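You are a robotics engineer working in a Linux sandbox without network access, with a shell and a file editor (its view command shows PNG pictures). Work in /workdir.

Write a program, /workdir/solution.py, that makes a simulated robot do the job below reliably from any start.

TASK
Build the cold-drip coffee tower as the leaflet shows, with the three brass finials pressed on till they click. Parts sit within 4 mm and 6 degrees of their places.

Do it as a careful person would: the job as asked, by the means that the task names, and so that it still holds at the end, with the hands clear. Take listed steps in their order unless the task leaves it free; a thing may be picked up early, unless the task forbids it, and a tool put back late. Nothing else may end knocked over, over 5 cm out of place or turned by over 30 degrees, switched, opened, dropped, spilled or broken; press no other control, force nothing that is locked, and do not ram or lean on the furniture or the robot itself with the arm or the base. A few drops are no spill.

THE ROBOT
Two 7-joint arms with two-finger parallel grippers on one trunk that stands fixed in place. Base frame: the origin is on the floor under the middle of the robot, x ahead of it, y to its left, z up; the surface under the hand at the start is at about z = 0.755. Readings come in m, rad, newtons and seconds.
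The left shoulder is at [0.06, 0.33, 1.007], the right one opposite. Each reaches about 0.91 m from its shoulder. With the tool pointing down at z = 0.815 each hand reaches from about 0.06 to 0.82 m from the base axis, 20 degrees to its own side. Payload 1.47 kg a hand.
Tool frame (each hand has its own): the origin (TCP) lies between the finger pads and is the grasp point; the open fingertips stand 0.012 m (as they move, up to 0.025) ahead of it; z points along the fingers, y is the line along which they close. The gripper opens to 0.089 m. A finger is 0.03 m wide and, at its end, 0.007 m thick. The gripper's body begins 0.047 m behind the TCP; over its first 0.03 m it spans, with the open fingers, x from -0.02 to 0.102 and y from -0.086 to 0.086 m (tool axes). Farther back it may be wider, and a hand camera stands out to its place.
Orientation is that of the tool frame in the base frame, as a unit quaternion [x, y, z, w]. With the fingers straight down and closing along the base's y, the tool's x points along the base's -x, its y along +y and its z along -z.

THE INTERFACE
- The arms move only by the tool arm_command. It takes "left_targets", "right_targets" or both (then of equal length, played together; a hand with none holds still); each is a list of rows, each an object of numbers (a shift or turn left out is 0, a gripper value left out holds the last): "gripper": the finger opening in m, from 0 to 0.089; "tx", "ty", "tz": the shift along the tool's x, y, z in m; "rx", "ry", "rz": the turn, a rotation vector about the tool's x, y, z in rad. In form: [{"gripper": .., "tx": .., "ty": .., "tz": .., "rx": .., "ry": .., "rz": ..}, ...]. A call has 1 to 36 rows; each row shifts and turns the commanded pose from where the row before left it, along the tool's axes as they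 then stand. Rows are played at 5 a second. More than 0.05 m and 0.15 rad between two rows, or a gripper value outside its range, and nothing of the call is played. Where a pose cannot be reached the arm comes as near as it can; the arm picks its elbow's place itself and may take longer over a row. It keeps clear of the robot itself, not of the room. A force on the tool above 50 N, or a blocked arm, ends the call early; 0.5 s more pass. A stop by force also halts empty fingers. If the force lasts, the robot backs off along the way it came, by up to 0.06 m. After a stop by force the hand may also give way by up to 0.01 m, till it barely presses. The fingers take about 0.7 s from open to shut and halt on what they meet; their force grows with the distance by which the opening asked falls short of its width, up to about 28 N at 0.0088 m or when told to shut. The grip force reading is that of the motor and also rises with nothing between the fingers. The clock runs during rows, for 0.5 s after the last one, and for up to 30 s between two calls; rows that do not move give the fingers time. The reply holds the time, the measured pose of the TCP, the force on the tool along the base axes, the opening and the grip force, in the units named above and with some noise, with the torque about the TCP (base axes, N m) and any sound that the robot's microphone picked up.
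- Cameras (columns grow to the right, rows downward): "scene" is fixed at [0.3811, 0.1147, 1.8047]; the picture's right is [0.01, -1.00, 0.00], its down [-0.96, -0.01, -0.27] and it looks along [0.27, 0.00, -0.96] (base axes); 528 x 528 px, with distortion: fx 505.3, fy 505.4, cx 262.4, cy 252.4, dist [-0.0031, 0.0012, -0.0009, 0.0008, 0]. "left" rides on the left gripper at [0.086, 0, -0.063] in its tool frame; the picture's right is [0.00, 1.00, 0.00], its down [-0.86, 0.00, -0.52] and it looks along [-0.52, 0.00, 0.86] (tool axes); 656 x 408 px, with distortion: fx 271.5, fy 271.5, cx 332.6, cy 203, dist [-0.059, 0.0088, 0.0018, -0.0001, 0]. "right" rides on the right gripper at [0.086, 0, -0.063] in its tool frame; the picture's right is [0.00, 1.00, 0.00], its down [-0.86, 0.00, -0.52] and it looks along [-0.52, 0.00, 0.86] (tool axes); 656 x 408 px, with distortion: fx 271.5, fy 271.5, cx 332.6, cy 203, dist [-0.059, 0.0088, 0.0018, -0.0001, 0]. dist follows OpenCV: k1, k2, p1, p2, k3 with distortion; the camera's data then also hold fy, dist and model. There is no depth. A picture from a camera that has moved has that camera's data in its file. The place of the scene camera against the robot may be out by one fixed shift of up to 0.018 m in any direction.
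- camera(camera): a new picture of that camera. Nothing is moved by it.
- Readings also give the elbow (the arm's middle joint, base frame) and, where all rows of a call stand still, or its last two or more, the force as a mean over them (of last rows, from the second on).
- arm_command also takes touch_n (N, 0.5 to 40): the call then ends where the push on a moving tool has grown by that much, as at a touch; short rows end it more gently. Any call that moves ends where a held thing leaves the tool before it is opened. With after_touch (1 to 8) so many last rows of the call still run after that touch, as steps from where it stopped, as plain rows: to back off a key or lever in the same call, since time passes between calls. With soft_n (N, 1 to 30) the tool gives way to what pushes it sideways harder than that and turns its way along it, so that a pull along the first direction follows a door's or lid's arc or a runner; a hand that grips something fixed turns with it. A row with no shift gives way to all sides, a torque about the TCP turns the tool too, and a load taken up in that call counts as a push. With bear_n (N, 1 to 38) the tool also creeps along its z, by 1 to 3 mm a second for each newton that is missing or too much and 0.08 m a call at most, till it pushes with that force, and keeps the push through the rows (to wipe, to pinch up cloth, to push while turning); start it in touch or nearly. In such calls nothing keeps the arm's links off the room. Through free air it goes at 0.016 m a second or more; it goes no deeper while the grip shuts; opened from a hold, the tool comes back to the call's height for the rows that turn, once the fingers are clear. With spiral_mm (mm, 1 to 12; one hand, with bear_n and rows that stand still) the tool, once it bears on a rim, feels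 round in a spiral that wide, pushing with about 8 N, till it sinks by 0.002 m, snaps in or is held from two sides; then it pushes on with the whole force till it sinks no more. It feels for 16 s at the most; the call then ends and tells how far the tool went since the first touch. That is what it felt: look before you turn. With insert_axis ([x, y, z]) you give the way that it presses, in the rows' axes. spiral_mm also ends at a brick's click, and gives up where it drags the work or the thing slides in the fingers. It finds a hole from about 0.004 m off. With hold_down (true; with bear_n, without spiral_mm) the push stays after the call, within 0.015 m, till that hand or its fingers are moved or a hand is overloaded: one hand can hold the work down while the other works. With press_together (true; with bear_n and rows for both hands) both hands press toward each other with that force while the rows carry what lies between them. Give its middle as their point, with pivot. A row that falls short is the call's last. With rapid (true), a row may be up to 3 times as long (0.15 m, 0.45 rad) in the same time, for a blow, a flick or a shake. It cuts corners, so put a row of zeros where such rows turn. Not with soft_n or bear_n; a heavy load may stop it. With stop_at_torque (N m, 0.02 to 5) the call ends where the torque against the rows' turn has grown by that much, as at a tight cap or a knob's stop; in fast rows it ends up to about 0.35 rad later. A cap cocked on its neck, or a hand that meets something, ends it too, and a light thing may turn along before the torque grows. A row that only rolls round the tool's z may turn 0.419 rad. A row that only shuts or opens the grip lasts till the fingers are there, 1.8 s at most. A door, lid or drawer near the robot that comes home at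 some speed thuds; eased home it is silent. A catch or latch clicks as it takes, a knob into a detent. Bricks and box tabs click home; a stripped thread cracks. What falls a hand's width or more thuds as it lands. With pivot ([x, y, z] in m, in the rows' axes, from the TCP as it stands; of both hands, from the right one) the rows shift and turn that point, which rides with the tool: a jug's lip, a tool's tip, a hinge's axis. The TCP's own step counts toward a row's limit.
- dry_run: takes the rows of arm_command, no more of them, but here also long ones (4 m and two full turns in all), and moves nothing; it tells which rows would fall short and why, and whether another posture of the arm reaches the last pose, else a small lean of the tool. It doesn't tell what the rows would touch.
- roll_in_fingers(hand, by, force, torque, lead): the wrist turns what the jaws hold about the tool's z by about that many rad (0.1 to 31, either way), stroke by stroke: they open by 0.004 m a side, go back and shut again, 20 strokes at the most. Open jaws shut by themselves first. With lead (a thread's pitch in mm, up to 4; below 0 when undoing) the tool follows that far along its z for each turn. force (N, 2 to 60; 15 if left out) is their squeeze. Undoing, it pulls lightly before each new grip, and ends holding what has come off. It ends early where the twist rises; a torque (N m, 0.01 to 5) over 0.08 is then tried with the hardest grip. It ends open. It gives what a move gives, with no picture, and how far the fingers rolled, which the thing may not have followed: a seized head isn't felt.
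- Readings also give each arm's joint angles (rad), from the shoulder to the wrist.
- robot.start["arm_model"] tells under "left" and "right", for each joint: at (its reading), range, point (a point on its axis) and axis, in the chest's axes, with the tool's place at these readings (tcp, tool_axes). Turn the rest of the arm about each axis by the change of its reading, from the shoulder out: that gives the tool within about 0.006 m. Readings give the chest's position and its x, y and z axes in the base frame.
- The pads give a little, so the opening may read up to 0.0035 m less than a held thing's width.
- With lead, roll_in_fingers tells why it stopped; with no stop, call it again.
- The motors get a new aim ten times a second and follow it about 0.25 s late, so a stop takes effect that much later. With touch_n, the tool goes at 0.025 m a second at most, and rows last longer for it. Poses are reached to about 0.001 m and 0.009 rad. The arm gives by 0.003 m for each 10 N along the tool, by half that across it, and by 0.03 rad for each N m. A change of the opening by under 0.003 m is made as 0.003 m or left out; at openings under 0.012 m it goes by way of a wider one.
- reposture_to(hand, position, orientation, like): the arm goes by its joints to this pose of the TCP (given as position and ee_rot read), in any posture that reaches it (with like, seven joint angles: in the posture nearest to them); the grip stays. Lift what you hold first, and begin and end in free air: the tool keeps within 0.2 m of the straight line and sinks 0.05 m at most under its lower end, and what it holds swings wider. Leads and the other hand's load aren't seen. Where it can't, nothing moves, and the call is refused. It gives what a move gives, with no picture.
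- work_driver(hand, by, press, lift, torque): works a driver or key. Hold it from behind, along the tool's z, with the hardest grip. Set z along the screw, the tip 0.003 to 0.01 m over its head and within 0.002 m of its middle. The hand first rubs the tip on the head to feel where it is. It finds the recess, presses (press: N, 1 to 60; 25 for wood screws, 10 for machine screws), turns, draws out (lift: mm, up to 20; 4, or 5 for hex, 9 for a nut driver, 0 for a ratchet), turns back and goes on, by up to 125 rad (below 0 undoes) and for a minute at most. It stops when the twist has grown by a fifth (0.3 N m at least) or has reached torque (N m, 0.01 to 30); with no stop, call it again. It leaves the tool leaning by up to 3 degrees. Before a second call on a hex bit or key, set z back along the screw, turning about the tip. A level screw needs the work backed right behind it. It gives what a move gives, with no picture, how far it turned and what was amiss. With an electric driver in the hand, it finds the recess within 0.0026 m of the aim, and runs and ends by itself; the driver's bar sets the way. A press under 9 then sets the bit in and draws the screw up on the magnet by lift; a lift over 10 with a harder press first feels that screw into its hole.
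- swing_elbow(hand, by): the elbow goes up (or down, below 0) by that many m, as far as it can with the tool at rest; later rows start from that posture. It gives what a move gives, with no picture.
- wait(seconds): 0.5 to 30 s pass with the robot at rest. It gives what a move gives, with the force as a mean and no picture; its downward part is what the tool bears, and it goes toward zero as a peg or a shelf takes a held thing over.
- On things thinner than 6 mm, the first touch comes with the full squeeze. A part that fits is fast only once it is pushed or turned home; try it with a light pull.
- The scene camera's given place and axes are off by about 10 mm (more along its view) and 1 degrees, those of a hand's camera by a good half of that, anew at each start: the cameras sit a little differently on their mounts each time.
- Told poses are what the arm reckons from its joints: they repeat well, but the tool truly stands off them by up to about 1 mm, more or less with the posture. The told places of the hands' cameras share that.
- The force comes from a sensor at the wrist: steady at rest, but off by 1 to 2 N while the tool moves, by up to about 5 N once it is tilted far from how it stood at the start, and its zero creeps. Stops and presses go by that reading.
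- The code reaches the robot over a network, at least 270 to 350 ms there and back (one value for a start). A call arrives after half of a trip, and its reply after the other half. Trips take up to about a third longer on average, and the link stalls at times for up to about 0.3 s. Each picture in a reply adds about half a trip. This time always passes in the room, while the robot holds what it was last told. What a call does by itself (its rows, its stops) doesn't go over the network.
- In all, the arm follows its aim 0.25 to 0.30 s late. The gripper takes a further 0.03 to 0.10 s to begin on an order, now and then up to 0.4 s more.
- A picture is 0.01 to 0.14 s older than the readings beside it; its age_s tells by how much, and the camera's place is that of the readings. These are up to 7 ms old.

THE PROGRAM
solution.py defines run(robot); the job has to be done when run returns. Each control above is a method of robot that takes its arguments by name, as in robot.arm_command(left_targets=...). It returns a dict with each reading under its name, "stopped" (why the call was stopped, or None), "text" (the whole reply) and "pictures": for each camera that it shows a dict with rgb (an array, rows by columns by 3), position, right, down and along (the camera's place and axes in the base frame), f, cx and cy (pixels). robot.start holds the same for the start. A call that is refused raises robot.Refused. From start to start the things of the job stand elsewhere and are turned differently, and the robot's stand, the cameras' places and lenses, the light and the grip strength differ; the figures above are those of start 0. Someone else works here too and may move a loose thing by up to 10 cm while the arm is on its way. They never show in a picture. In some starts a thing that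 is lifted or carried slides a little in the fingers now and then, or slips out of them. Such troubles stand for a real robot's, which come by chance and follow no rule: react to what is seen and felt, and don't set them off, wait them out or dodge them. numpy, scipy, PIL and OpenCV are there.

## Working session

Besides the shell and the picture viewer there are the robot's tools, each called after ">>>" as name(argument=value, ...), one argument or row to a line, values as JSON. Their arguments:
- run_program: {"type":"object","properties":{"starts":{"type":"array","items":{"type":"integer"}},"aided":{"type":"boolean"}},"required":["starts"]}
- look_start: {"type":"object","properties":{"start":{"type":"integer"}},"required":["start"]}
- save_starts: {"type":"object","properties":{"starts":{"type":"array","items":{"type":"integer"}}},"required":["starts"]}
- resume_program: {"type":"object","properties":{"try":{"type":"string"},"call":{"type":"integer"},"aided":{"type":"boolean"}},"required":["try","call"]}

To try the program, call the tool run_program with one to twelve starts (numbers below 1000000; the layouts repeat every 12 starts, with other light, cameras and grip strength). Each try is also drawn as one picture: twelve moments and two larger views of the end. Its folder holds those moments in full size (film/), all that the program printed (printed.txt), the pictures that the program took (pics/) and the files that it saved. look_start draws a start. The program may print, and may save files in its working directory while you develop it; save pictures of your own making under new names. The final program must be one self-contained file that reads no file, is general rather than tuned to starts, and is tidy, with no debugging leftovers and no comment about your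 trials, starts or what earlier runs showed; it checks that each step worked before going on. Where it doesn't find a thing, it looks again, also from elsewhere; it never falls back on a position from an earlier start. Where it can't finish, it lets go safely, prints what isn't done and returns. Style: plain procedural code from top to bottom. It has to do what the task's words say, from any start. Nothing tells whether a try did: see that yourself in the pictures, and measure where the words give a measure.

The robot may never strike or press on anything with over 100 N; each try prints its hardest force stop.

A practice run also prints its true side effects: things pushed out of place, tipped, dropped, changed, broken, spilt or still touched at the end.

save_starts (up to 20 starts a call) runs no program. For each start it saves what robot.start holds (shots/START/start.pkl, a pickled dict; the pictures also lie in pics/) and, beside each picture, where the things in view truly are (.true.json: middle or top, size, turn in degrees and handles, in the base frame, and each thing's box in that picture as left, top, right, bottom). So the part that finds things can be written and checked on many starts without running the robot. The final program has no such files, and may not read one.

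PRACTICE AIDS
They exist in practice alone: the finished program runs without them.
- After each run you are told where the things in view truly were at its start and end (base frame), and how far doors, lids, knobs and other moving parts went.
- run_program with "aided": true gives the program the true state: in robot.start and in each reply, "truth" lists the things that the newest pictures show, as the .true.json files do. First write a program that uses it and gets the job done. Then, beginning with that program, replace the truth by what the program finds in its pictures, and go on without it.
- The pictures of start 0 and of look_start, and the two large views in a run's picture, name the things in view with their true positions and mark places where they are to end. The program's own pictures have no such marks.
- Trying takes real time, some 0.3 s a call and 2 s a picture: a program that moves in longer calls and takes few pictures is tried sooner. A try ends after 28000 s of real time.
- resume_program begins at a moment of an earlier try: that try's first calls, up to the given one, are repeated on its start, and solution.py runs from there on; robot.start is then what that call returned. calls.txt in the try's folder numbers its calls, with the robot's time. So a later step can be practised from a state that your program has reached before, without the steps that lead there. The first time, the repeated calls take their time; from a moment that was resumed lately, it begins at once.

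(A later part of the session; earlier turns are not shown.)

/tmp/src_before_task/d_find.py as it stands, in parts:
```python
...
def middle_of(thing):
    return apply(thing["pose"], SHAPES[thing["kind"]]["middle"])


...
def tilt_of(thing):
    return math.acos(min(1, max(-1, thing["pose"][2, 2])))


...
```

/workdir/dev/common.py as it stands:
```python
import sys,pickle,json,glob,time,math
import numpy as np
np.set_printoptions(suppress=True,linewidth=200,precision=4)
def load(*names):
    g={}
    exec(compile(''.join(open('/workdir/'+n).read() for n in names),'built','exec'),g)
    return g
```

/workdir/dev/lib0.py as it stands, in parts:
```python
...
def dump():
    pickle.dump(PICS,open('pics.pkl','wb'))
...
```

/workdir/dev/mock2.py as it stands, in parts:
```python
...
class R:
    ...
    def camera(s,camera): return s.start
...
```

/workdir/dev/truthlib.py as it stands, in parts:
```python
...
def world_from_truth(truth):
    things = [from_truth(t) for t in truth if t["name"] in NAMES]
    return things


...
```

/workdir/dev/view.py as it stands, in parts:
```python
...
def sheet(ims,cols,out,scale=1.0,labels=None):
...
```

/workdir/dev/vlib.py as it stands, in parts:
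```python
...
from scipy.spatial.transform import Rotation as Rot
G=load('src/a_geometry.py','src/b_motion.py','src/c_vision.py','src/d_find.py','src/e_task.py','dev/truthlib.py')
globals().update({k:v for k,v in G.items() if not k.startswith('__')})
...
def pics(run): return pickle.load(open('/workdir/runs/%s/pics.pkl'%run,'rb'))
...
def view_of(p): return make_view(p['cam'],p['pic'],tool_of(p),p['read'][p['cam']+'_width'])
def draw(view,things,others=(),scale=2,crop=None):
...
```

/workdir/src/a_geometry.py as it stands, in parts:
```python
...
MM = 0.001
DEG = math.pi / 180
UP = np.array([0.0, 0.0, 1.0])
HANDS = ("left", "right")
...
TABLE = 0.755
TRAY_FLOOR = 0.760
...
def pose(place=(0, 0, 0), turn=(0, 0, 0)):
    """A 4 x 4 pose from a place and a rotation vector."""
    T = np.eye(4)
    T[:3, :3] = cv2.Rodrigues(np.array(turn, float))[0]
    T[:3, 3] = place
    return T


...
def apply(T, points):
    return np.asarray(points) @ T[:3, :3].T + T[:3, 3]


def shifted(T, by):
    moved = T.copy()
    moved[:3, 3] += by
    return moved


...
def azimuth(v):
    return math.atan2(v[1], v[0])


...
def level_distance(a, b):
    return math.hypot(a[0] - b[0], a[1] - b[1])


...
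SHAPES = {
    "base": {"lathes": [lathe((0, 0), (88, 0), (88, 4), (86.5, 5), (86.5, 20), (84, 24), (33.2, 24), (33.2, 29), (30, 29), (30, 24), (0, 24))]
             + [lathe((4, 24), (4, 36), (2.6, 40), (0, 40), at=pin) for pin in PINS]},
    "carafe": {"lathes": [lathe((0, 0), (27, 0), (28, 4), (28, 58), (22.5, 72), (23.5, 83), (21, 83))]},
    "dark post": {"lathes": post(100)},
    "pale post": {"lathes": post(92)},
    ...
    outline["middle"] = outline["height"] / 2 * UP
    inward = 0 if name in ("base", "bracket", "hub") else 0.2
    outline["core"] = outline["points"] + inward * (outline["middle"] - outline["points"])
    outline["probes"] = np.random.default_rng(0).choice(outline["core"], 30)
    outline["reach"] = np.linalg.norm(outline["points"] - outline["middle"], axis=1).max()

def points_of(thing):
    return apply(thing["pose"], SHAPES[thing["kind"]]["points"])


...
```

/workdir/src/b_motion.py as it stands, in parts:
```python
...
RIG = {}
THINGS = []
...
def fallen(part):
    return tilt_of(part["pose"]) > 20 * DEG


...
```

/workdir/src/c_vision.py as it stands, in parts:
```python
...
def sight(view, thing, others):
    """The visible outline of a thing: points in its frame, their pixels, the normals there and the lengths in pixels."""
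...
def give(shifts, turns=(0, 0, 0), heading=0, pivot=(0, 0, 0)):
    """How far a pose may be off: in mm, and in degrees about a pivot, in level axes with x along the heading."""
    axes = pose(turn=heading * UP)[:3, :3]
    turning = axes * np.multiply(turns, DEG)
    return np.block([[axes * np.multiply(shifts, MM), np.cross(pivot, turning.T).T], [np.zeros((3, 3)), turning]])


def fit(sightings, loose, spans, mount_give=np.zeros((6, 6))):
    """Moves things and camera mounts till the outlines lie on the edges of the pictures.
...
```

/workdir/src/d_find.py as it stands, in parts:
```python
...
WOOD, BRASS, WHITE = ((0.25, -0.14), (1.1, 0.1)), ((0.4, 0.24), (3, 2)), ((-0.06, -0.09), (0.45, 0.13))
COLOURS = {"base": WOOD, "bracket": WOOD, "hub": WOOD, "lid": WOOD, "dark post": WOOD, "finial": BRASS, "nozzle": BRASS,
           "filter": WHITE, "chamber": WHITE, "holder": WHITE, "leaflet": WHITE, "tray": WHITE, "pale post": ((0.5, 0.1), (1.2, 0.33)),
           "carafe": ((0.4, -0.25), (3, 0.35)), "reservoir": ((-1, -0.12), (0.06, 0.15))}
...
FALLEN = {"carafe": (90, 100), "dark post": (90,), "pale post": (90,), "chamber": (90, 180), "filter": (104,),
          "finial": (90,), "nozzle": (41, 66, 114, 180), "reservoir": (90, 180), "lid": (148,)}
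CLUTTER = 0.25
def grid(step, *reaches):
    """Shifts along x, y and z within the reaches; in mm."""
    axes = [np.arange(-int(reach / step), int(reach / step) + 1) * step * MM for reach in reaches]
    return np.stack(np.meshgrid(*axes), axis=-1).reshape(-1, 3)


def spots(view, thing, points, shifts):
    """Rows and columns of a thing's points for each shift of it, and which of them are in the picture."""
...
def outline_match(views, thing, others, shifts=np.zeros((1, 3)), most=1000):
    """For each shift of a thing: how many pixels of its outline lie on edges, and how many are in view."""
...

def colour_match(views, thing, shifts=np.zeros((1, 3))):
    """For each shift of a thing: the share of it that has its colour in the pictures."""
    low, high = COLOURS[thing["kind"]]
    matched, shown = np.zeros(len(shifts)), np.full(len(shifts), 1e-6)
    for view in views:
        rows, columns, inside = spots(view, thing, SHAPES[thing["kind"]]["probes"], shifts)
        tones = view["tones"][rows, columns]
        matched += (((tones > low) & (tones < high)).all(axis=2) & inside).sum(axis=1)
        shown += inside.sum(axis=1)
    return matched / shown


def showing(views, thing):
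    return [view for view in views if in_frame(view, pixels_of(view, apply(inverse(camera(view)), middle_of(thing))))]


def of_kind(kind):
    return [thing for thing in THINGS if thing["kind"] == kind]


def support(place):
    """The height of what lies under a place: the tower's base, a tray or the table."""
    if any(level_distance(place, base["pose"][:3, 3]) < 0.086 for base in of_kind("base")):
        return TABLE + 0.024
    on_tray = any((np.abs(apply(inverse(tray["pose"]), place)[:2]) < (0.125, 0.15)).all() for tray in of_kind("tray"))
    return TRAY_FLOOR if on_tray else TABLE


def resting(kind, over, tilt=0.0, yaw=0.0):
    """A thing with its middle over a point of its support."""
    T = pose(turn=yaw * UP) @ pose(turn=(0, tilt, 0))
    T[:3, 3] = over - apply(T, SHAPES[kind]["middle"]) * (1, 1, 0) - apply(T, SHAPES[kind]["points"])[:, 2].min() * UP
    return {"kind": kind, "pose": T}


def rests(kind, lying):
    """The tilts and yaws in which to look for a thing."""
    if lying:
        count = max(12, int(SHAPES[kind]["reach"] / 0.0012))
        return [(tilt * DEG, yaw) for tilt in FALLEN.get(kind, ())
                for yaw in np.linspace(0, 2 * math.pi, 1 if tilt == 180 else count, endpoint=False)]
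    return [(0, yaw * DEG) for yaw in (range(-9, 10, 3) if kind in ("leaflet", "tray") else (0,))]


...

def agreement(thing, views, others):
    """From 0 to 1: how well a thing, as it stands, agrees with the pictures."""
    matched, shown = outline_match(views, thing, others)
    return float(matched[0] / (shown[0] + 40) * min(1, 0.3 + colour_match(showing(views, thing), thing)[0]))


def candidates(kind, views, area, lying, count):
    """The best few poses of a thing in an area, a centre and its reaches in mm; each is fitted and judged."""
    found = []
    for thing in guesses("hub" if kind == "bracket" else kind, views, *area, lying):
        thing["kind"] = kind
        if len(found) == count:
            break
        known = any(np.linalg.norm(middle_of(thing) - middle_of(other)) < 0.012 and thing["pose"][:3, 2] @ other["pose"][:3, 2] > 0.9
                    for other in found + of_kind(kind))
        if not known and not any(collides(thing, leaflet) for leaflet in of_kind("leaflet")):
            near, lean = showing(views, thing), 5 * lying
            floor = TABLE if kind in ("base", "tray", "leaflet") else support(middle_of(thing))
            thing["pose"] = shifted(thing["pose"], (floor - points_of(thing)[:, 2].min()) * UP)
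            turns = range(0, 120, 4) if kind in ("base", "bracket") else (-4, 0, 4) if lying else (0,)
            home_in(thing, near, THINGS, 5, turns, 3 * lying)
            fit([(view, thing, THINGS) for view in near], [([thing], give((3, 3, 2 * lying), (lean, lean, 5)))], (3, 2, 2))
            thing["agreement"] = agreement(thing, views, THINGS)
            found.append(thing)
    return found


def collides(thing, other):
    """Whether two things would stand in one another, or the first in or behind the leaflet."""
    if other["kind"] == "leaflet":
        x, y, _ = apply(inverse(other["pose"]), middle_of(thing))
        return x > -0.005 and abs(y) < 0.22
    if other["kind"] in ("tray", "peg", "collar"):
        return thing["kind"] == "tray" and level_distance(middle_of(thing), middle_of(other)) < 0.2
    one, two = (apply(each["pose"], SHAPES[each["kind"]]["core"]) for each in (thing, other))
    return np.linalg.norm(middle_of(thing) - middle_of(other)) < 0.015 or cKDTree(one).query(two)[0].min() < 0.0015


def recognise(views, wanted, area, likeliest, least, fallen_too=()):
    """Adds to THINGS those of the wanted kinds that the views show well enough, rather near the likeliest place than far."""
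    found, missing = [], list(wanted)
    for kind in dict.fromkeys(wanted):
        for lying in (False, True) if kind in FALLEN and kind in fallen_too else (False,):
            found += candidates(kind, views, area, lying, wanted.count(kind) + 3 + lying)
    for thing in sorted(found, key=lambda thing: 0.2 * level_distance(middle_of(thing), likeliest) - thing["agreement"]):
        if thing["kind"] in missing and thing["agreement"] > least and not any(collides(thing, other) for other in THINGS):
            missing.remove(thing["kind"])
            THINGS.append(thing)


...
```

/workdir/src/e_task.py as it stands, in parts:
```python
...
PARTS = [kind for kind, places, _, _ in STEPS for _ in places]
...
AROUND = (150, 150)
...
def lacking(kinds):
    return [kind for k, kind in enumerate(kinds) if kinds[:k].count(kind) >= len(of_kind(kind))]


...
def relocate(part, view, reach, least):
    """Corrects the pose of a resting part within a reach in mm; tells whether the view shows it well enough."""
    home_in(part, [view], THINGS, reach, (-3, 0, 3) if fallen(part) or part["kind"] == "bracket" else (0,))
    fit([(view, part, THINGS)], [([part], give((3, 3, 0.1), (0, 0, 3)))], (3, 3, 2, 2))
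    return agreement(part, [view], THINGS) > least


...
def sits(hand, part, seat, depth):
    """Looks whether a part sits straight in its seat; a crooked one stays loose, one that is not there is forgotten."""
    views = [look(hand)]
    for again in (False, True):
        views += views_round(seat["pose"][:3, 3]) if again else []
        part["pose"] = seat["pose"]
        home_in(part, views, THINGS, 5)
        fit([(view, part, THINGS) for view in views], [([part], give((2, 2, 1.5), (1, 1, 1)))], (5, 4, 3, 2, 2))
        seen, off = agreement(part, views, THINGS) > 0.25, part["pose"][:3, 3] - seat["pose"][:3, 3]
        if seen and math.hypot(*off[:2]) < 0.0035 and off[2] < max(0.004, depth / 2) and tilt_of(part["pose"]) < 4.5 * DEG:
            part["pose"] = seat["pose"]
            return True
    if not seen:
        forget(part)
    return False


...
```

```bash
cd /workdir && cp -r src src_v1 && python - <<'E'
s=open('src/d_find.py').read()
old=s[s.index('def rests(kind, lying)'):s.index('def agreement(')]
new='''def yaws(kind, tilt):
    return np.linspace(0, 2 * math.pi, max(1, round(math.sin(tilt) * max(12, SHAPES[kind]["reach"] / 0.0012))), endpoint=False)


def apart(places, gap, count):
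    """The first few of the places that keep a gap from one another."""
    kept = []
    for place in places:
        if len(kept) < count and all(level_distance(place, other) > gap for other in kept):
            kept.append(place)
    return kept


def guesses(kind, views, tiles, attitudes, rises=(0,)):
    """Coarse poses round some places and in some tilts and yaws in which a thing fits the pictures, the best first."""
    shifts, found = np.vstack([grid(4, 24, 24, 0) + rise * MM * UP for rise in rises]), []
    for tile in tiles:
        tile = np.r_[tile[:2], max(support(tile), TRAY_FLOOR) - 0.002]
        near = showing(views, resting(kind, tile))[:5]
        if len(near) < min(2, len(views)) or colour_match(near, resting(kind, tile, attitudes[len(attitudes) // 2][0]), shifts).max() < 0.2:
            continue
        for tilt, yaw in attitudes:
            thing = resting(kind, tile, tilt, yaw)
            colour = colour_match(near, thing, shifts)
            wanted = shifts[colour > 0.3]
            if len(wanted):
                matched, shown = outline_match(near, thing, (), wanted, 50)
                merit = (matched - CLUTTER * shown) / np.sqrt(shown) * np.minimum(colour[colour > 0.3], 0.7)
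                for _ in range(2):
                    found.append((merit.max(), {"kind": kind, "pose": shifted(thing["pose"], wanted[merit.argmax()])}))
                    merit[np.linalg.norm(wanted - wanted[merit.argmax()], axis=1) < 0.018] = -math.inf
    found = [thing for merit, thing in sorted(found, key=lambda pair: -pair[0]) if merit > 0]
    return [thing for thing in found if not any(collides(thing, leaflet) for leaflet in of_kind("leaflet"))]


def home_in(thing, views, others, shifts, turns=((0, 0, 0),)):
    """Moves a thing by that one of the shifts and of the turns (in degrees, about its middle) with which it fits best."""
    best = (-math.inf,)
    for turn in turns:
        about = middle_of(thing)
        turned = {"kind": thing["kind"], "pose": pose(about, np.multiply(turn, DEG)) @ shifted(thing["pose"], -about)}
        matched, shown = outline_match(views, turned, [other for other in others if other is not thing], shifts, 150)
        merit = matched - CLUTTER * shown
        best = max(best, (merit.max(), shifted(turned["pose"], shifts[merit.argmax()])), key=lambda pair: pair[0])
    thing["pose"] = best[1]


'''
s=s.replace(old,new)
old=s[s.index('def candidates('):s.index('def collides(')]
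new='''def candidates(kind, views, area, free, count):
    """The best few poses of a thing in an area (a centre and reaches in mm), fitted and judged; a free one may lie anyhow."""
    outline, tiles, found = "hub" if kind == "bracket" else kind, area[0] + grid(50, *area[1], 0), []
    if free:
        coarse = guesses(outline, views, tiles, [(tilt * DEG, yaw) for tilt in (0, *FALLEN[kind]) for yaw in yaws(outline, tilt * DEG)])
        tilts = np.linspace(0, math.pi, 14)[:2 if kind == "bracket" else None]
        coarse = guesses(outline, views, apart(map(middle_of, coarse), 0.03, count + 2),
                         [(tilt, yaw) for tilt in tilts for yaw in yaws(outline, tilt)], (0, 9))
    else:
        coarse = guesses(outline, views, tiles, [(0, yaw * DEG) for yaw in (range(-9, 10, 3) if kind in ("leaflet", "tray") else (0,))])
    for thing in coarse:
        thing["kind"] = kind
        if len(found) == count:
            break
        if any(np.linalg.norm(middle_of(thing) - middle_of(other)) < 0.012 and thing["pose"][:3, 2] @ other["pose"][:3, 2] > 0.9
               for other in found + of_kind(kind)):
            continue
        near = showing(views, thing)
        if not free:
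            thing["pose"][2, 3] = TABLE if kind in ("base", "tray", "leaflet") else support(middle_of(thing))
        spins = range(0, 120, 4) if kind in ("base", "bracket") else (0,)
        home_in(thing, near, THINGS, grid(1, 5, 5, 0), np.outer(spins, thing["pose"][:3, 2]))
        for step in (6, 3) if free else ():
            home_in(thing, near, THINGS, grid(1.5, 4.5, 4.5, 4.5), grid(step, step, step, 0) / MM @ thing["pose"][:3, :3].T)
        fit([(view, thing, THINGS) for view in near], [([thing], give((3, 3, 3 * free), (5 * free, 5 * free, 5)))], (3, 2, 2))
        thing["agreement"] = agreement(thing, views, THINGS) - 0.03 * free
        found.append(thing)
    return found


'''
s=s.replace(old,new)
s=s.replace('''        for lying in (False, True) if kind in FALLEN and kind in fallen_too else (False,):
            found += candidates(kind, views, area, lying, wanted.count(kind) + 3 + lying)''','''        for free in (False, True) if kind in fallen_too else (False,):
            found += candidates(kind, views, area, free, wanted.count(kind) + 3 + free)''')
s=s.replace('"reservoir": (90, 180), "lid": (148,)}','"reservoir": (90, 180), "lid": (75, 148), "bracket": ()}')
open('src/d_find.py','w').write(s)
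s=open('src/e_task.py').read()
s=s.replace('''home_in(part, [view], THINGS, reach, (-3, 0, 3) if fallen(part) or part["kind"] == "bracket" else (0,))''','''home_in(part, [view], THINGS, grid(1, reach, reach, 0), grid(3, 0, 0, 3 * (fallen(part) or part["kind"] == "bracket")) / MM)''')
s=s.replace('home_in(part, views, THINGS, 5)','home_in(part, views, THINGS, grid(1, 5, 5, 0))')
open('src/e_task.py','w').write(s)
E
cat > dev/s5.py <<'E'
"every local seek of the given runs, offline"
from vlib import *
import re
for run in sys.argv[1:]:
    P=pics(run); log=open('/workdir/runs/%s/log.txt'%run).read().splitlines()
    times=[]; armed=False
    for l in log:
        if 'DROP' in l or 'left the tool' in l or 'not there' in l: armed=True
        elif 'recognise' in l and armed: times.append(float(l.split()[0])); armed=False
    for when in times:
        k=max(i for i,p in enumerate(P) if p['read']['time']<=when+.06); S=[p for p in P[k-2:k+1] if p['cam']==P[k]['cam']]
        for h in HANDS: RIG[h]={'mount':[q for q in P if q['cam']==h][-1]['mount']}
        THINGS[:]=S[-1]['things']; V=[view_of(p) for p in S]; want=lacking(PARTS)
        if not want: continue
        place=np.mean([apply(camera(v),[0,0,(camera(v)[2,3]-TABLE)/-camera(v)[2,2]]) for v in V],axis=0); place[2]=TABLE
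        n=len(THINGS); t0=time.time(); out=[]
        for kind in set(want):
            C=[c for free in (False,True) for c in candidates(kind,V,(place,AROUND),free,4+free) if not any(collides(c,o) for o in THINGS)]
            W=[t for p in S for t in world_from_truth(p['truth']) if t['kind']==kind]
            C.sort(key=lambda c:-c['agreement'])
            for c in C[:1]+[c for c in C if np.linalg.norm(middle_of(c)-middle_of(C[0]))>.02 or c['pose'][:3,2]@C[0]['pose'][:3,2]<.9][:1]:
                t=min(W,key=lambda t:np.linalg.norm(t['centre']-middle_of(c))) if W else None
                out.append('%.2f tilt %.0f/%s err %s'%(c['agreement'],tilt_of(c['pose'])/DEG,t and t['tilt'],t and np.round((middle_of(c)-t['centre'])*1000)))
        print(run[4:],when,want,'%.0fs'%(time.time()-t0),' | '.join(out),flush=True)
E
cd dev; export OMP_NUM_THREADS=1; (timeout 570 python s5.py 009_start105 009_start104 > /tmp/oa.txt 2>&1 &  timeout 570 python s5.py 009_start102 009_start101 009_start100 008_start3 > /tmp/ob.txt 2>&1; wait); cat /tmp/oa.txt /tmp/ob.txt | cut -c1-170
```

```text
start105 110.3 ['carafe'] 34s 0.73 tilt 0/0 err [-0. -0.  0.] | 0.58 tilt 176/0 err [  1.  -2. -10.]
start105 186.1 ['dark post'] 31s 0.66 tilt 86/86 err [-1. -0. -2.] | 0.55 tilt 94/86 err [-11.  21.  -3.]
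start105 261.1 ['dark post'] 36s 0.64 tilt 0/0 err [-1. -0.  0.] | 0.35 tilt 180/0 err [ -1.  -0. -11.]
start105 385.7 ['dark post'] 35s 0.64 tilt 97/99 err [-1.  1. -1.] | 0.52 tilt 82/99 err [-11.  22.   2.]
start105 561.0 ['bracket'] 2s 0.56 tilt 0/0 err [ -8. -15.   0.]
start105 628.8 ['chamber'] 22s 0.62 tilt 0/0 err [ 1. -0.  0.] | 0.44 tilt 179/0 err [ 1. -1. 12.]
start105 707.5 ['filter'] 19s 0.59 tilt 103/104 err [-1. -1. -1.] | 0.32 tilt 8/104 err [-165.   49.   16.]
start105 857.5 ['pale post'] 13s 0.68 tilt 109/70 err [17. 15. -9.]
start105 1024.8 ['pale post', 'pale post'] 4s 0.72 tilt 0/0 err [-0.  0.  0.]
start105 1198.5 ['pale post'] 15s 0.62 tilt 71/70 err [-1. -0. -2.] | 0.60 tilt 108/70 err [ 15.  15. -10.]
start104 325.9 ['chamber'] 22s 0.66 tilt 50/51 err [ 1. -0.  0.] | 0.48 tilt 128/51 err [4. 9. 7.]
start104 988.4 ['chamber'] 20s 0.40 tilt 57/51 err [  48. -657.   -0.] | 0.38 tilt 43/51 err [ 415. -613.   -3.]
start102 433.9 ['pale post'] 3s 0.56 tilt 0/0 err [-1.  1.  0.] | 0.27 tilt 179/0 err [ -1.   1. -11.]
start102 613.5 ['finial'] 3s 0.71 tilt 0/0 err [ -83. -347. -231.] | 0.62 tilt 179/0 err [ -83. -346. -238.]
start102 718.4 ['finial'] 3s 0.75 tilt 0/0 err [ -80. -298. -231.] | 0.64 tilt 175/0 err [ -80. -298. -237.]
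start102 806.9 ['nozzle'] 4s 0.52 tilt 112/114 err [-0. -0.  0.] | 0.42 tilt 134/114 err [-3. -2. -3.]
start102 1075.8 ['lid'] 17s 0.60 tilt 76/75 err [-1. -0. -1.] | 0.37 tilt 49/75 err [-1.  2. -1.]
start101 142.5 ['dark post'] 33s 0.74 tilt 0/0 err [-0.  1.  0.] | 0.37 tilt 35/0 err [ 68. -48.  -5.]
start101 242.7 ['dark post'] 35s 0.66 tilt 90/90 err [-0.  0.  1.] | 0.53 tilt 89/90 err [22. 10.  1.]
start101 328.6 ['bracket'] 3s 0.62 tilt 0/0 err [-10. -14.   0.]
start101 394.7 ['chamber'] 25s 0.66 tilt 0/0 err [-0.  0.  0.] | 0.56 tilt 180/0 err [-0.  0. 15.]
start101 468.5 ['filter'] 19s 0.41 tilt 55/21 err [-166.   19.   -1.] | 0.40 tilt 22/21 err [ 9. -2.  3.]
start101 1077.2 ['filter'] 19s 
start100 461.1 ['finial'] 4s 0.77 tilt 0/0 err [-1. -0.  0.] | 0.67 tilt 177/0 err [-0. -0. -7.]
start100 550.3 ['finial'] 2s 0.53 tilt 86/0 err [   5. -233. -236.] | 0.33 tilt 0/0 err [   8. -230. -231.]
start100 677.7 ['finial'] 3s 0.51 tilt 64/0 err [-106. -115. -240.] | 0.51 tilt 97/0 err [-107. -115. -235.]
start3 256.4 ['chamber'] 19s 0.54 tilt 0/0 err [ 0. -0.  0.] | 0.33 tilt 176/0 err [ 0.  1. 12.]
start3 661.4 ['nozzle'] 5s 0.67 tilt 43/43 err [0. 0. 0.] | 0.48 tilt 163/43 err [ 3. -4.  7.]
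start3 907.9 ['lid'] 16s 0.80 tilt 0/0 err [ 1. -1.  0.] | 0.47 tilt 160/0 err [ 1. -1. -5.]
```

```bash
cd /workdir && python - <<'E'
s=open('src/a_geometry.py').read()
old=s[s.index('    inward = 0 if name in'):s.index('    outline["reach"]')]
new='''    inward = 0 if name in ("bracket", "hub") else 0.2
    outline["core"] = outline["points"] + inward * (outline["middle"] - outline["points"])
    girth = np.linalg.norm(outline["points"][:, :2], axis=1)
    outline["probes"] = np.random.default_rng(0).choice(outline["points"], 30, p=girth / girth.sum()) * (1 - inward, 1 - inward, 1)
'''
s=s.replace(old,new)
open('src/a_geometry.py','w').write(s)
s=open('src/d_find.py').read()
s=s.replace('''        thing["agreement"] = agreement(thing, views, THINGS) - 0.03 * free
''','''        thing["pose"][2, 3] += max(0, TABLE - points_of(thing)[:, 2].min())
        leaning = free and min(abs(tilt_of(thing["pose"]) / DEG - tilt) for tilt in (0, *FALLEN[kind])) > 8
        thing["agreement"] = agreement(thing, views, THINGS) - 0.02 * free - 0.05 * leaning
''')
s=s.replace('"lid": (75, 148)','"lid": (148,)').replace('(41, 66, 114, 180)','(42, 65, 114, 180)')
s=s.replace('''for tilt in (0, *FALLEN[kind]) for yaw in yaws(outline, tilt * DEG)])''','''for tilt in sorted({0, 60, *FALLEN[kind]}) for yaw in yaws(outline, tilt * DEG)])''')
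open('src/d_find.py','w').write(s)
s=open('dev/s5.py').read()
s=s.replace("        print(run[4:]","            if C: pickle.dump((THINGS+C[:1],P[k]['tower']),open('/tmp/ev_%s_%d.pkl'%(run[9:],when),'wb'))\n        print(run[4:]")
s=s.replace("for when in times:","for when in times:\n        if len(sel) and int(when) not in sel: continue").replace("for run in sys.argv[1:]:","sel=[int(a) for a in sys.argv[1:] if a.isdigit()]\nfor run in [a for a in sys.argv[1:] if not a.isdigit()]:")
open('dev/s5.py','w').write(s)
E
cd dev; export OMP_NUM_THREADS=1; (timeout 570 python s5.py 009_start105 009_start104 186 385 707 857 1198 325 > /tmp/oa.txt 2>&1 &  timeout 570 python s5.py 009_start102 009_start101 009_start100 806 1075 468 242 550 677 328 > /tmp/ob.txt 2>&1; wait); cat /tmp/oa.txt /tmp/ob.txt | cut -c1-170
```

```text
start105 186.1 ['dark post'] 44s 0.65 tilt 86/86 err [-1. -0. -2.] | 0.56 tilt 94/86 err [-11.  21.  -3.]
start105 385.7 ['dark post'] 46s 0.65 tilt 97/99 err [-1.  1. -1.] | 0.53 tilt 82/99 err [-11.  22.   2.]
start105 707.5 ['filter'] 27s 0.60 tilt 103/104 err [-1. -1. -1.] | 0.19 tilt 0/104 err [-155.    5.   14.]
start105 857.5 ['pale post'] 11s 0.65 tilt 71/70 err [-0. -1. -1.] | 0.64 tilt 109/70 err [17. 15. -9.]
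start105 1198.5 ['pale post'] 19s 0.58 tilt 71/70 err [-1. -0. -0.] | 0.56 tilt 108/70 err [ 15.  15. -10.]
start104 325.9 ['chamber'] 30s 0.62 tilt 50/51 err [ 1. -0.  1.] | 0.44 tilt 130/51 err [4. 9. 8.]
start102 806.9 ['nozzle'] 4s 0.53 tilt 112/114 err [-0. -0.  0.] | 0.33 tilt 56/114 err [-5. -3. -2.]
start102 1075.8 ['lid'] 15s 0.56 tilt 76/75 err [-1. -0. -1.] | 0.38 tilt 49/75 err [-1.  2. -0.]
start101 242.7 ['dark post'] 47s 0.67 tilt 90/90 err [-0.  0.  1.] | 0.54 tilt 89/90 err [22. 10.  1.]
start101 328.6 ['bracket'] 9s 0.62 tilt 0/0 err [-10. -14.   0.]
start101 468.5 ['filter'] 22s 0.31 tilt 0/21 err [ -1. -12.  -5.] | 0.30 tilt 68/21 err [ -94. -176.   -3.]
start100 550.3 ['finial'] 3s 0.54 tilt 86/0 err [   5. -233. -236.] | 0.33 tilt 0/0 err [   8. -230. -231.]
start100 677.7 ['finial'] 4s 0.49 tilt 97/0 err [-107. -115. -235.] | 0.35 tilt 64/0 err [-106. -115. -235.]
```

```bash
cd /workdir && cat > dev/s6.py <<'E'
from vlib import *
ims=[]
def event(run,when):
    P=pics('009_'+run); k=max(i for i,p in enumerate(P) if p['read']['time']<=when+1); S=P[k-2:k+1]
    for h in HANDS: RIG[h]={'mount':[q for q in P if q['cam']==h][-1]['mount']}
    THINGS[:]=pickle.load(open('/tmp/ev_%s_%d.pkl'%(run[5:],when),'rb'))[0]
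    return [view_of(p) for p in S],THINGS.pop()
for run,when in (('start105',186),('start105',385),('start105',857),('start105',1198),('start101',242)):
    V,t=event(run,when); L=SHAPES[t['kind']]['height']
    for zs in (np.linspace(L-.021,L-.004,6),np.linspace(-.021,-.004,6)):
        pts=np.c_[0*zs,0*zs,zs]; tones=np.vstack([v['tones'][r,c][i] for v in V for r,c,i in [spots(v,t,pts,np.zeros((1,3)))]])
        print(run,when,'pin' if zs[0]>0 else 'foot',np.percentile(tones,[20,50,80],axis=0).T.round(2).tolist(),((tones>BRASS[0])&(tones<BRASS[1])).all(1).mean().round(2))
V,t=event('start101',468)
best=(0,)
for yaw in np.arange(0,360,15)*DEG:
    c=resting('filter',np.array([.536,-.124,.757]),21*DEG,yaw); home_in(c,V,THINGS,grid(1.5,12,12,4.5)); fit([(v,c,THINGS) for v in V],[([c],give((3,3,3),(5,5,5)))],(3,2,2))
    m,s=outline_match(V,c,THINGS); best=max(best,(m[0]/s[0],agreement(c,V,THINGS),c),key=lambda b:b[0])
c=best[2]; print(best[:2],tilt_of(c['pose'])/DEG,middle_of(c),[colour_match([v],c) for v in V])
pickle.dump((THINGS+[c],pickle.load(open('/tmp/ev_101_468.pkl','rb'))[1]),open('/tmp/ev_101_469.pkl','wb'))
for v in V:
    r,cc,i=spots(v,c,SHAPES['filter']['probes'],np.zeros((1,3))); print(np.percentile(v['tones'][r,cc][i],[20,50,80],axis=0).T.round(2).tolist())
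sheet([draw(v,[c],THINGS,3,330) for v in V],3,'/workdir/v/s6.png')
E
cd dev; ls /tmp/ev_*; OMP_NUM_THREADS=1 python s6.py
```

```text
/tmp/ev_100_550.pkl
/tmp/ev_100_677.pkl
/tmp/ev_101_242.pkl
/tmp/ev_101_328.pkl
/tmp/ev_101_468.pkl
/tmp/ev_102_1075.pkl
/tmp/ev_102_806.pkl
/tmp/ev_104_325.pkl
/tmp/ev_105_1198.pkl
/tmp/ev_105_186.pkl
/tmp/ev_105_385.pkl
/tmp/ev_105_707.pkl
/tmp/ev_105_857.pkl
start105 186 pin [[0.9, 1.05, 1.36], [0.47, 0.58, 0.63]] 0.94
start105 186 foot [[0.32, 0.38, 0.49], [0.12, 0.13, 0.14]] 0.0
start105 385 pin [[0.94, 1.15, 1.3], [0.47, 0.53, 0.61]] 0.92
start105 385 foot [[0.31, 0.33, 0.49], [0.13, 0.14, 0.14]] 0.0
start105 857 pin [[0.66, 1.08, 1.27], [0.23, 0.44, 0.59]] 0.72
start105 857 foot [[0.22, 0.29, 0.73], [0.05, 0.07, 0.09]] 0.0
start105 1198 pin [[0.62, 0.95, 1.22], [0.31, 0.5, 0.59]] 0.89
start105 1198 foot [[0.2, 0.29, 0.59], [0.06, 0.07, 0.12]] 0.0
start101 242 pin [[0.72, 0.85, 1.01], [0.17, 0.35, 0.44]] 0.72
start101 242 foot [[0.39, 0.44, 0.79], [-0.14, -0.12, -0.09]] 0.0
(np.float64(0.7334669701425457), 0.7017493380969434) 21.105181348587465 [ 0.5359 -0.1231  0.7949] [array([0.9667]), array([0.9667]), array([0.8667])]
[[0.14, 0.15, 0.17], [-0.01, 0.01, 0.02]]
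[[0.14, 0.15, 0.21], [-0.01, 0.01, 0.02]]
[[0.11, 0.15, 0.24], [-0.04, 0.0, 0.01]]
```

```bash
cd /workdir && cat > dev/s7.py <<'E'
exec(open('s6.py').read().split('for run,when')[0])
V,t=event('start101',468); place=np.array([.563,-.113,TABLE])
inner=G['guesses']
def gs(*a):
    r=inner(*a); print(len(a[2]),[(np.round(middle_of(g)*1000).astype(int).tolist(),round(tilt_of(g['pose'])/DEG),round(azimuth(g['pose'][:3,2])/DEG)) for g in r[:8]]); 
    print('  tiles',np.round(np.array(a[2])[:8,:2]*1000).tolist()); return r
G['guesses']=gs
for c in candidates('filter',V,(place,AROUND),True,5): print(middle_of(c),tilt_of(c['pose'])/DEG,c['agreement'],[o['kind'] for o in THINGS if collides(c,o)])
E
cd dev; OMP_NUM_THREADS=1 python s7.py
```

```text
49 [([537, -275, 794], 60, 37), ([533, -271, 794], 60, 50), ([397, -175, 772], 104, 101), ([505, -287, 772], 104, 0), ([505, -267, 772], 104, 0), ([529, -267, 794], 60, 62), ([471, -271, 772], 104, 90), ([593, -83, 791], 104, -124)]
  tiles [[413.0, -263.0], [463.0, -263.0], [513.0, -263.0], [563.0, -263.0], [613.0, -263.0], [663.0, -263.0], [713.0, -263.0], [413.0, -213.0]]
7 [([505, -267, 775], 111, 0), ([505, -287, 775], 111, 0), ([525, -275, 797], 42, 65), ([513, -271, 797], 42, 98), ([525, -275, 797], 42, 65), ([521, -275, 806], 28, 72), ([533, -271, 806], 42, 49), ([525, -283, 797], 28, 48)]
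  tiles [[537.0, -275.0], [397.0, -175.0], [505.0, -287.0], [471.0, -271.0], [593.0, -83.0], [471.0, -233.0], [609.0, -21.0]]
[ 0.5018 -0.27    0.7734] 113.47012025274124 0.2874726124335004 []
[ 0.5009 -0.2884  0.7714] 109.19148765702403 0.3986758479496083 ['holder']
[ 0.5233 -0.2829  0.7946] 33.33501824712131 0.03999913490861971 ['holder']
[ 0.5129 -0.2825  0.7946] 32.25555392289057 0.09156767108746706 ['holder']
[ 0.5234 -0.278   0.7984] 33.08224833380868 0.21870244475739292 ['holder']
```

```bash
cd /workdir && python - <<'E'
s=open('src/d_find.py').read()
s=s.replace('''def guesses(kind, views, tiles,''','''def unexplained(view):
    """A view without the edges of the things that are known."""
    known = np.zeros(view["faint"].shape, np.uint8)
    for thing in THINGS:
        columns, rows = np.rint(sight(view, thing, THINGS)[1]).astype(int).T
        known[rows, columns] = 1
    return {**view, "echoes": view["echoes"] * (1 - cv2.dilate(known, np.ones((5, 5))))}


def guesses(kind, views, tiles,''')
old=s[s.index('    if free:\n        coarse = guesses'):s.index('    for thing in coarse:')]
new='''    bare = [unexplained(view) for view in views]
    if free:
        tilts = [0] if kind == "bracket" else np.array([*FALLEN[kind], 0, 30, 60]) * DEG
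        coarse = guesses(outline, bare, tiles, [(tilt, yaw) for tilt in tilts for yaw in yaws(outline, tilt)])
        tilts = np.linspace(0, math.pi, 14)[:2 if kind == "bracket" else None]
        coarse = guesses(outline, bare, apart(map(middle_of, coarse), 0.03, count + 2),
                         [(tilt, yaw) for tilt in tilts for yaw in yaws(outline, tilt)], (0, 9))
    else:
        coarse = guesses(outline, bare, tiles, [(0, yaw * DEG) for yaw in (range(-9, 10, 3) if kind in ("leaflet", "tray") else (0,))])
'''
s=s.replace(old,new)
s=s.replace('attitudes[len(attitudes) // 2][0])','attitudes[0][0])').replace('tilts = np.linspace(0, math.pi, 14)[:2 if kind == "bracket" else None]','tilts = np.linspace(0, math.pi, 14)[:2 if kind == "bracket" else None]')
old=s[s.index('def colour_match('):s.index('def showing(')]
new='''def colour_match(views, thing, shifts=np.zeros((1, 3)), probes=None, colour=None):
    """For each shift of a thing: the share of it that has its colour in the pictures, or of some probes that have another."""
    (low, high), probes = colour or COLOURS[thing["kind"]], SHAPES[thing["kind"]]["probes"] if probes is None else probes
    matched, shown = np.zeros(len(shifts)), np.full(len(shifts), 1e-6)
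    for view in views:
        rows, columns, inside = spots(view, thing, probes, shifts)
        tones = view["tones"][rows, columns]
        matched += (((tones > low) & (tones < high)).all(axis=2) & inside).sum(axis=1)
        shown += inside.sum(axis=1)
    return matched / shown


'''
s=s.replace(old,new)
s=s.replace('''        thing["agreement"] = agreement(thing, views, THINGS) - 0.02 * free - 0.05 * leaning
''','''        pin = np.outer(SHAPES[kind]["height"] - np.linspace(0.004, 0.02, 6), UP)
        pinless = free and "post" in kind and colour_match(near, thing, probes=pin, colour=BRASS)[0] < 0.2
        thing["agreement"] = agreement(thing, views, THINGS) - 0.02 * free - 0.05 * leaning - 0.15 * pinless
''')
open('src/d_find.py','w').write(s)
E
cd dev; export OMP_NUM_THREADS=1; (timeout 570 python s5.py 009_start105 009_start104 186 385 707 857 1198 325 > /tmp/oa.txt 2>&1 &  timeout 570 python s5.py 009_start102 009_start101 009_start100 806 1075 468 242 550 677 328 > /tmp/ob.txt 2>&1; wait); cat /tmp/oa.txt /tmp/ob.txt | cut -c1-170
```

```text
start105 186.1 ['dark post'] 45s 0.65 tilt 86/86 err [-1. -0. -2.] | 0.41 tilt 94/86 err [-11.  21.  -3.]
start105 385.7 ['dark post'] 42s 0.65 tilt 97/99 err [-1.  1. -1.] | 0.38 tilt 82/99 err [-11.  22.   2.]
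start105 707.5 ['filter'] 31s 0.60 tilt 103/104 err [-1. -1. -1.] | 0.40 tilt 147/104 err [-138.   61.   20.]
start105 857.5 ['pale post'] 10s 0.65 tilt 71/70 err [-0. -0. -1.] | 0.49 tilt 109/70 err [17. 15. -9.]
start105 1198.5 ['pale post'] 13s 0.58 tilt 71/70 err [-1. -0. -0.] | 0.41 tilt 108/70 err [ 15.  15. -10.]
start104 325.9 ['chamber'] 23s 0.62 tilt 50/51 err [ 1. -0.  1.] | 0.44 tilt 128/51 err [4. 9. 7.]
start102 806.9 ['nozzle'] 4s 0.53 tilt 112/114 err [-0. -0.  0.] | 0.33 tilt 56/114 err [-5. -3. -2.]
start102 1075.8 ['lid'] 16s 0.56 tilt 76/75 err [-1. -0. -1.] | 0.16 tilt 0/75 err [-162.   69.  -21.]
start101 242.7 ['dark post'] 54s 0.67 tilt 90/90 err [-0.  0.  1.] | 0.39 tilt 89/90 err [22. 10.  1.]
start101 328.6 ['bracket'] 2s 0.62 tilt 0/0 err [-10. -14.   0.]
start101 468.5 ['filter'] 27s 0.36 tilt 55/21 err [-167.   18.   -1.] | 0.22 tilt 139/21 err [-185.  -85.    3.]
start100 550.3 ['finial'] 2s 0.54 tilt 86/0 err [   5. -233. -236.] | 0.43 tilt 72/0 err [   7. -230. -236.]
start100 677.7 ['finial'] 2s 0.49 tilt 97/0 err [-107. -115. -235.] | 0.35 tilt 64/0 err [-106. -115. -235.]
```

```bash
cd /workdir/dev && cat >> s7.py <<'E'
c=pickle.load(open('/tmp/ev_101_469.pkl','rb'))[0][-1]; print(azimuth(c['pose'][:3,2])/DEG)
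bare=[unexplained(v) for v in V]
for tile in (np.array([.513,-.113,0]),np.array([.536,-.124,0])):
  for tilt in (0,14,21,30):
    r=inner('filter',bare,[tile],[(tilt*DEG,y) for y in yaws('filter',tilt*DEG)])
    g=r[0] if r else None
    if g: m,s=outline_match(showing(bare,g),g,(),most=50); print(tile,tilt,len(showing(bare,resting('filter',tile+[0,0,.758]))),middle_of(g),round(azimuth(g['pose'][:3,2])/DEG),(m-CLUTTER*s)/np.sqrt(s),m/s,colour_match(V,g))
    else: print(tile,tilt,'none')
E
OMP_NUM_THREADS=1 python s7.py | cut -c1-330
```

```text
49 [([517, -279, 798], 30, 85), ([539, -117, 798], 30, 85), ([397, -175, 772], 104, 101), ([533, -117, 798], 30, 106), ([537, -117, 798], 30, 85), ([525, -283, 798], 30, 42), ([413, -171, 794], 60, -62), ([513, -279, 798], 30, 106)]
  tiles [[413.0, -263.0], [463.0, -263.0], [513.0, -263.0], [563.0, -263.0], [613.0, -263.0], [663.0, -263.0], [713.0, -263.0], [413.0, -213.0]]
6 [([373, -105, 795], 55, 173), ([373, -105, 795], 55, -173), ([543, -129, 795], 14, 45), ([381, -53, 804], 55, 173), ([373, -33, 795], 55, 173), ([535, -121, 797], 28, 96), ([377, -51, 795], 55, 173), ([521, -275, 806], 28, 72)]
  tiles [[517.0, -279.0], [539.0, -117.0], [397.0, -175.0], [401.0, -71.0], [389.0, -37.0], [397.0, -113.0]]
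[ 0.368  -0.1066  0.792 ] 54.66004293723218 0.2852741588355135 []
[ 0.5386 -0.1232  0.7986] 19.50665852398437 0.4113206679501195 []
[ 0.3735 -0.0486  0.7939] 55.68047727542076 0.16741485874522627 []
[ 0.3714 -0.0336  0.7915] 56.24051608203637 0.1604284562398816 []
[ 0.5234 -0.278   0.7984] 33.08224833380868 0.21870244475739292 ['holder']
90.15446614044292
[ 0.513 -0.113  0.   ] 0 none
[ 0.513 -0.113  0.   ] 14 3 [ 0.537  -0.121   0.7953] 90 [0.291] [0.2592] [0.8778]
[ 0.513 -0.113  0.   ] 21 3 [ 0.537  -0.121   0.7967] 90 [4.0228] [0.3772] [0.9111]
[ 0.513 -0.113  0.   ] 30 3 [ 0.533  -0.117   0.7976] 106 [0.246] [0.2575] [0.8556]
[ 0.536 -0.124  0.   ] 0 none
[ 0.536 -0.124  0.   ] 14 3 [ 0.536  -0.12    0.7953] 90 [0.4943] [0.2656] [0.8778]
[ 0.536 -0.124  0.   ] 21 3 [ 0.536  -0.124   0.7967] 90 [7.0954] [0.4771] [0.9556]
[ 0.536 -0.124  0.   ] 30 3 [ 0.548  -0.124   0.7976] 42 [1.2814] [0.2907] [0.8778]
```

```bash
cd /workdir && python - <<'E'
s=open('src/d_find.py').read()
s=s.replace('''def unexplained(view):
    """A view without the edges of the things that are known."""''','''def unexplained(view, slack):
    """A view without the edges of the things that are known, and with the others widened by some pixels."""''')
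s=s.replace('''    return {**view, "echoes": view["echoes"] * (1 - cv2.dilate(known, np.ones((5, 5))))}''','''    echoes = view["echoes"] * (1 - cv2.dilate(known, np.ones((5, 5))))
    return {**view, "echoes": np.array([cv2.blur(cv2.dilate(echo, np.ones((slack, slack))), (slack, slack)) for echo in echoes])}''')
s=s.replace('bare = [unexplained(view) for view in views]','bare = [unexplained(view, 3 if free else 1) for view in views]')
s=s.replace('''        for step in (6, 3) if free else ():
            home_in(thing, near, THINGS, grid(1.5, 4.5, 4.5, 4.5), grid(step, step, step, 0) / MM @ thing["pose"][:3, :3].T)
        fit([(view, thing, THINGS) for view in near], [([thing], give((3, 3, 3 * free), (5 * free, 5 * free, 5)))], (3, 2, 2))''','''        for step, shown in zip((8, 5, 3), (showing(bare, thing),) * 2 + (near,)) if free else ():
            home_in(thing, shown, THINGS, grid(1.5, 4.5, 4.5, 4.5), grid(step, step, step, 0) / MM @ thing["pose"][:3, :3].T)
        fit([(view, thing, THINGS) for view in near], [([thing], give((3, 3, 3 * free), (5 * free, 5 * free, 5)))], (4, 3, 2, 2))''')
open('src/d_find.py','w').write(s)
E
cd dev; export OMP_NUM_THREADS=1; (timeout 570 python s5.py 009_start105 009_start104 186 385 707 857 1198 325 > /tmp/oa.txt 2>&1 &  timeout 570 python s5.py 009_start102 009_start101 009_start100 806 1075 468 242 550 677 328 > /tmp/ob.txt 2>&1; wait); cat /tmp/oa.txt /tmp/ob.txt | cut -c1-170
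```

```text
start105 186.1 ['dark post'] 45s 0.66 tilt 86/86 err [-1. -0. -2.] | 0.41 tilt 94/86 err [-11.  21.  -3.]
start105 385.7 ['dark post'] 42s 0.65 tilt 98/99 err [-1.  0. -1.] | 0.33 tilt 82/99 err [-11.  22.   3.]
start105 707.5 ['filter'] 30s 0.60 tilt 103/104 err [-1. -1. -1.] | 0.27 tilt 54/104 err [-150.   75.   18.]
start105 857.5 ['pale post'] 13s 0.65 tilt 71/70 err [-0. -0. -0.] | 0.48 tilt 109/70 err [16. 15. -9.]
start105 1198.5 ['pale post'] 19s 0.57 tilt 70/70 err [-1. -0. -0.] | 0.40 tilt 109/70 err [16. 15. -9.]
start104 325.9 ['chamber'] 33s 0.61 tilt 50/51 err [ 1. -0.  1.] | 0.51 tilt 90/51 err [-237.    6.    3.]
start102 806.9 ['nozzle'] 5s 0.53 tilt 114/114 err [-1. -1. -0.] | 0.32 tilt 138/114 err [-2. -2.  3.]
start102 1075.8 ['lid'] 19s 0.56 tilt 76/75 err [-1. -0. -1.] | 0.17 tilt 0/75 err [-163.   69.  -21.]
start101 242.7 ['dark post'] 54s 0.67 tilt 90/90 err [0. 0. 1.] | 0.39 tilt 89/90 err [22. 10.  1.]
start101 328.6 ['bracket'] 5s 0.62 tilt 0/0 err [-10. -14.   0.] | 0.07 tilt 3/0 err [-211.  -45.   18.]
start101 468.5 ['filter'] 28s 0.38 tilt 18/21 err [ 4. -2.  1.] | 0.25 tilt 54/21 err [-168.   17.   -1.]
start100 550.3 ['finial'] 2s 0.51 tilt 73/0 err [   5. -233. -236.] | 0.42 tilt 72/0 err [   7. -230. -236.]
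start100 677.7 ['finial'] 3s 0.55 tilt 88/0 err [-106. -115. -239.] | 0.35 tilt 98/0 err [-107. -119. -239.]
```

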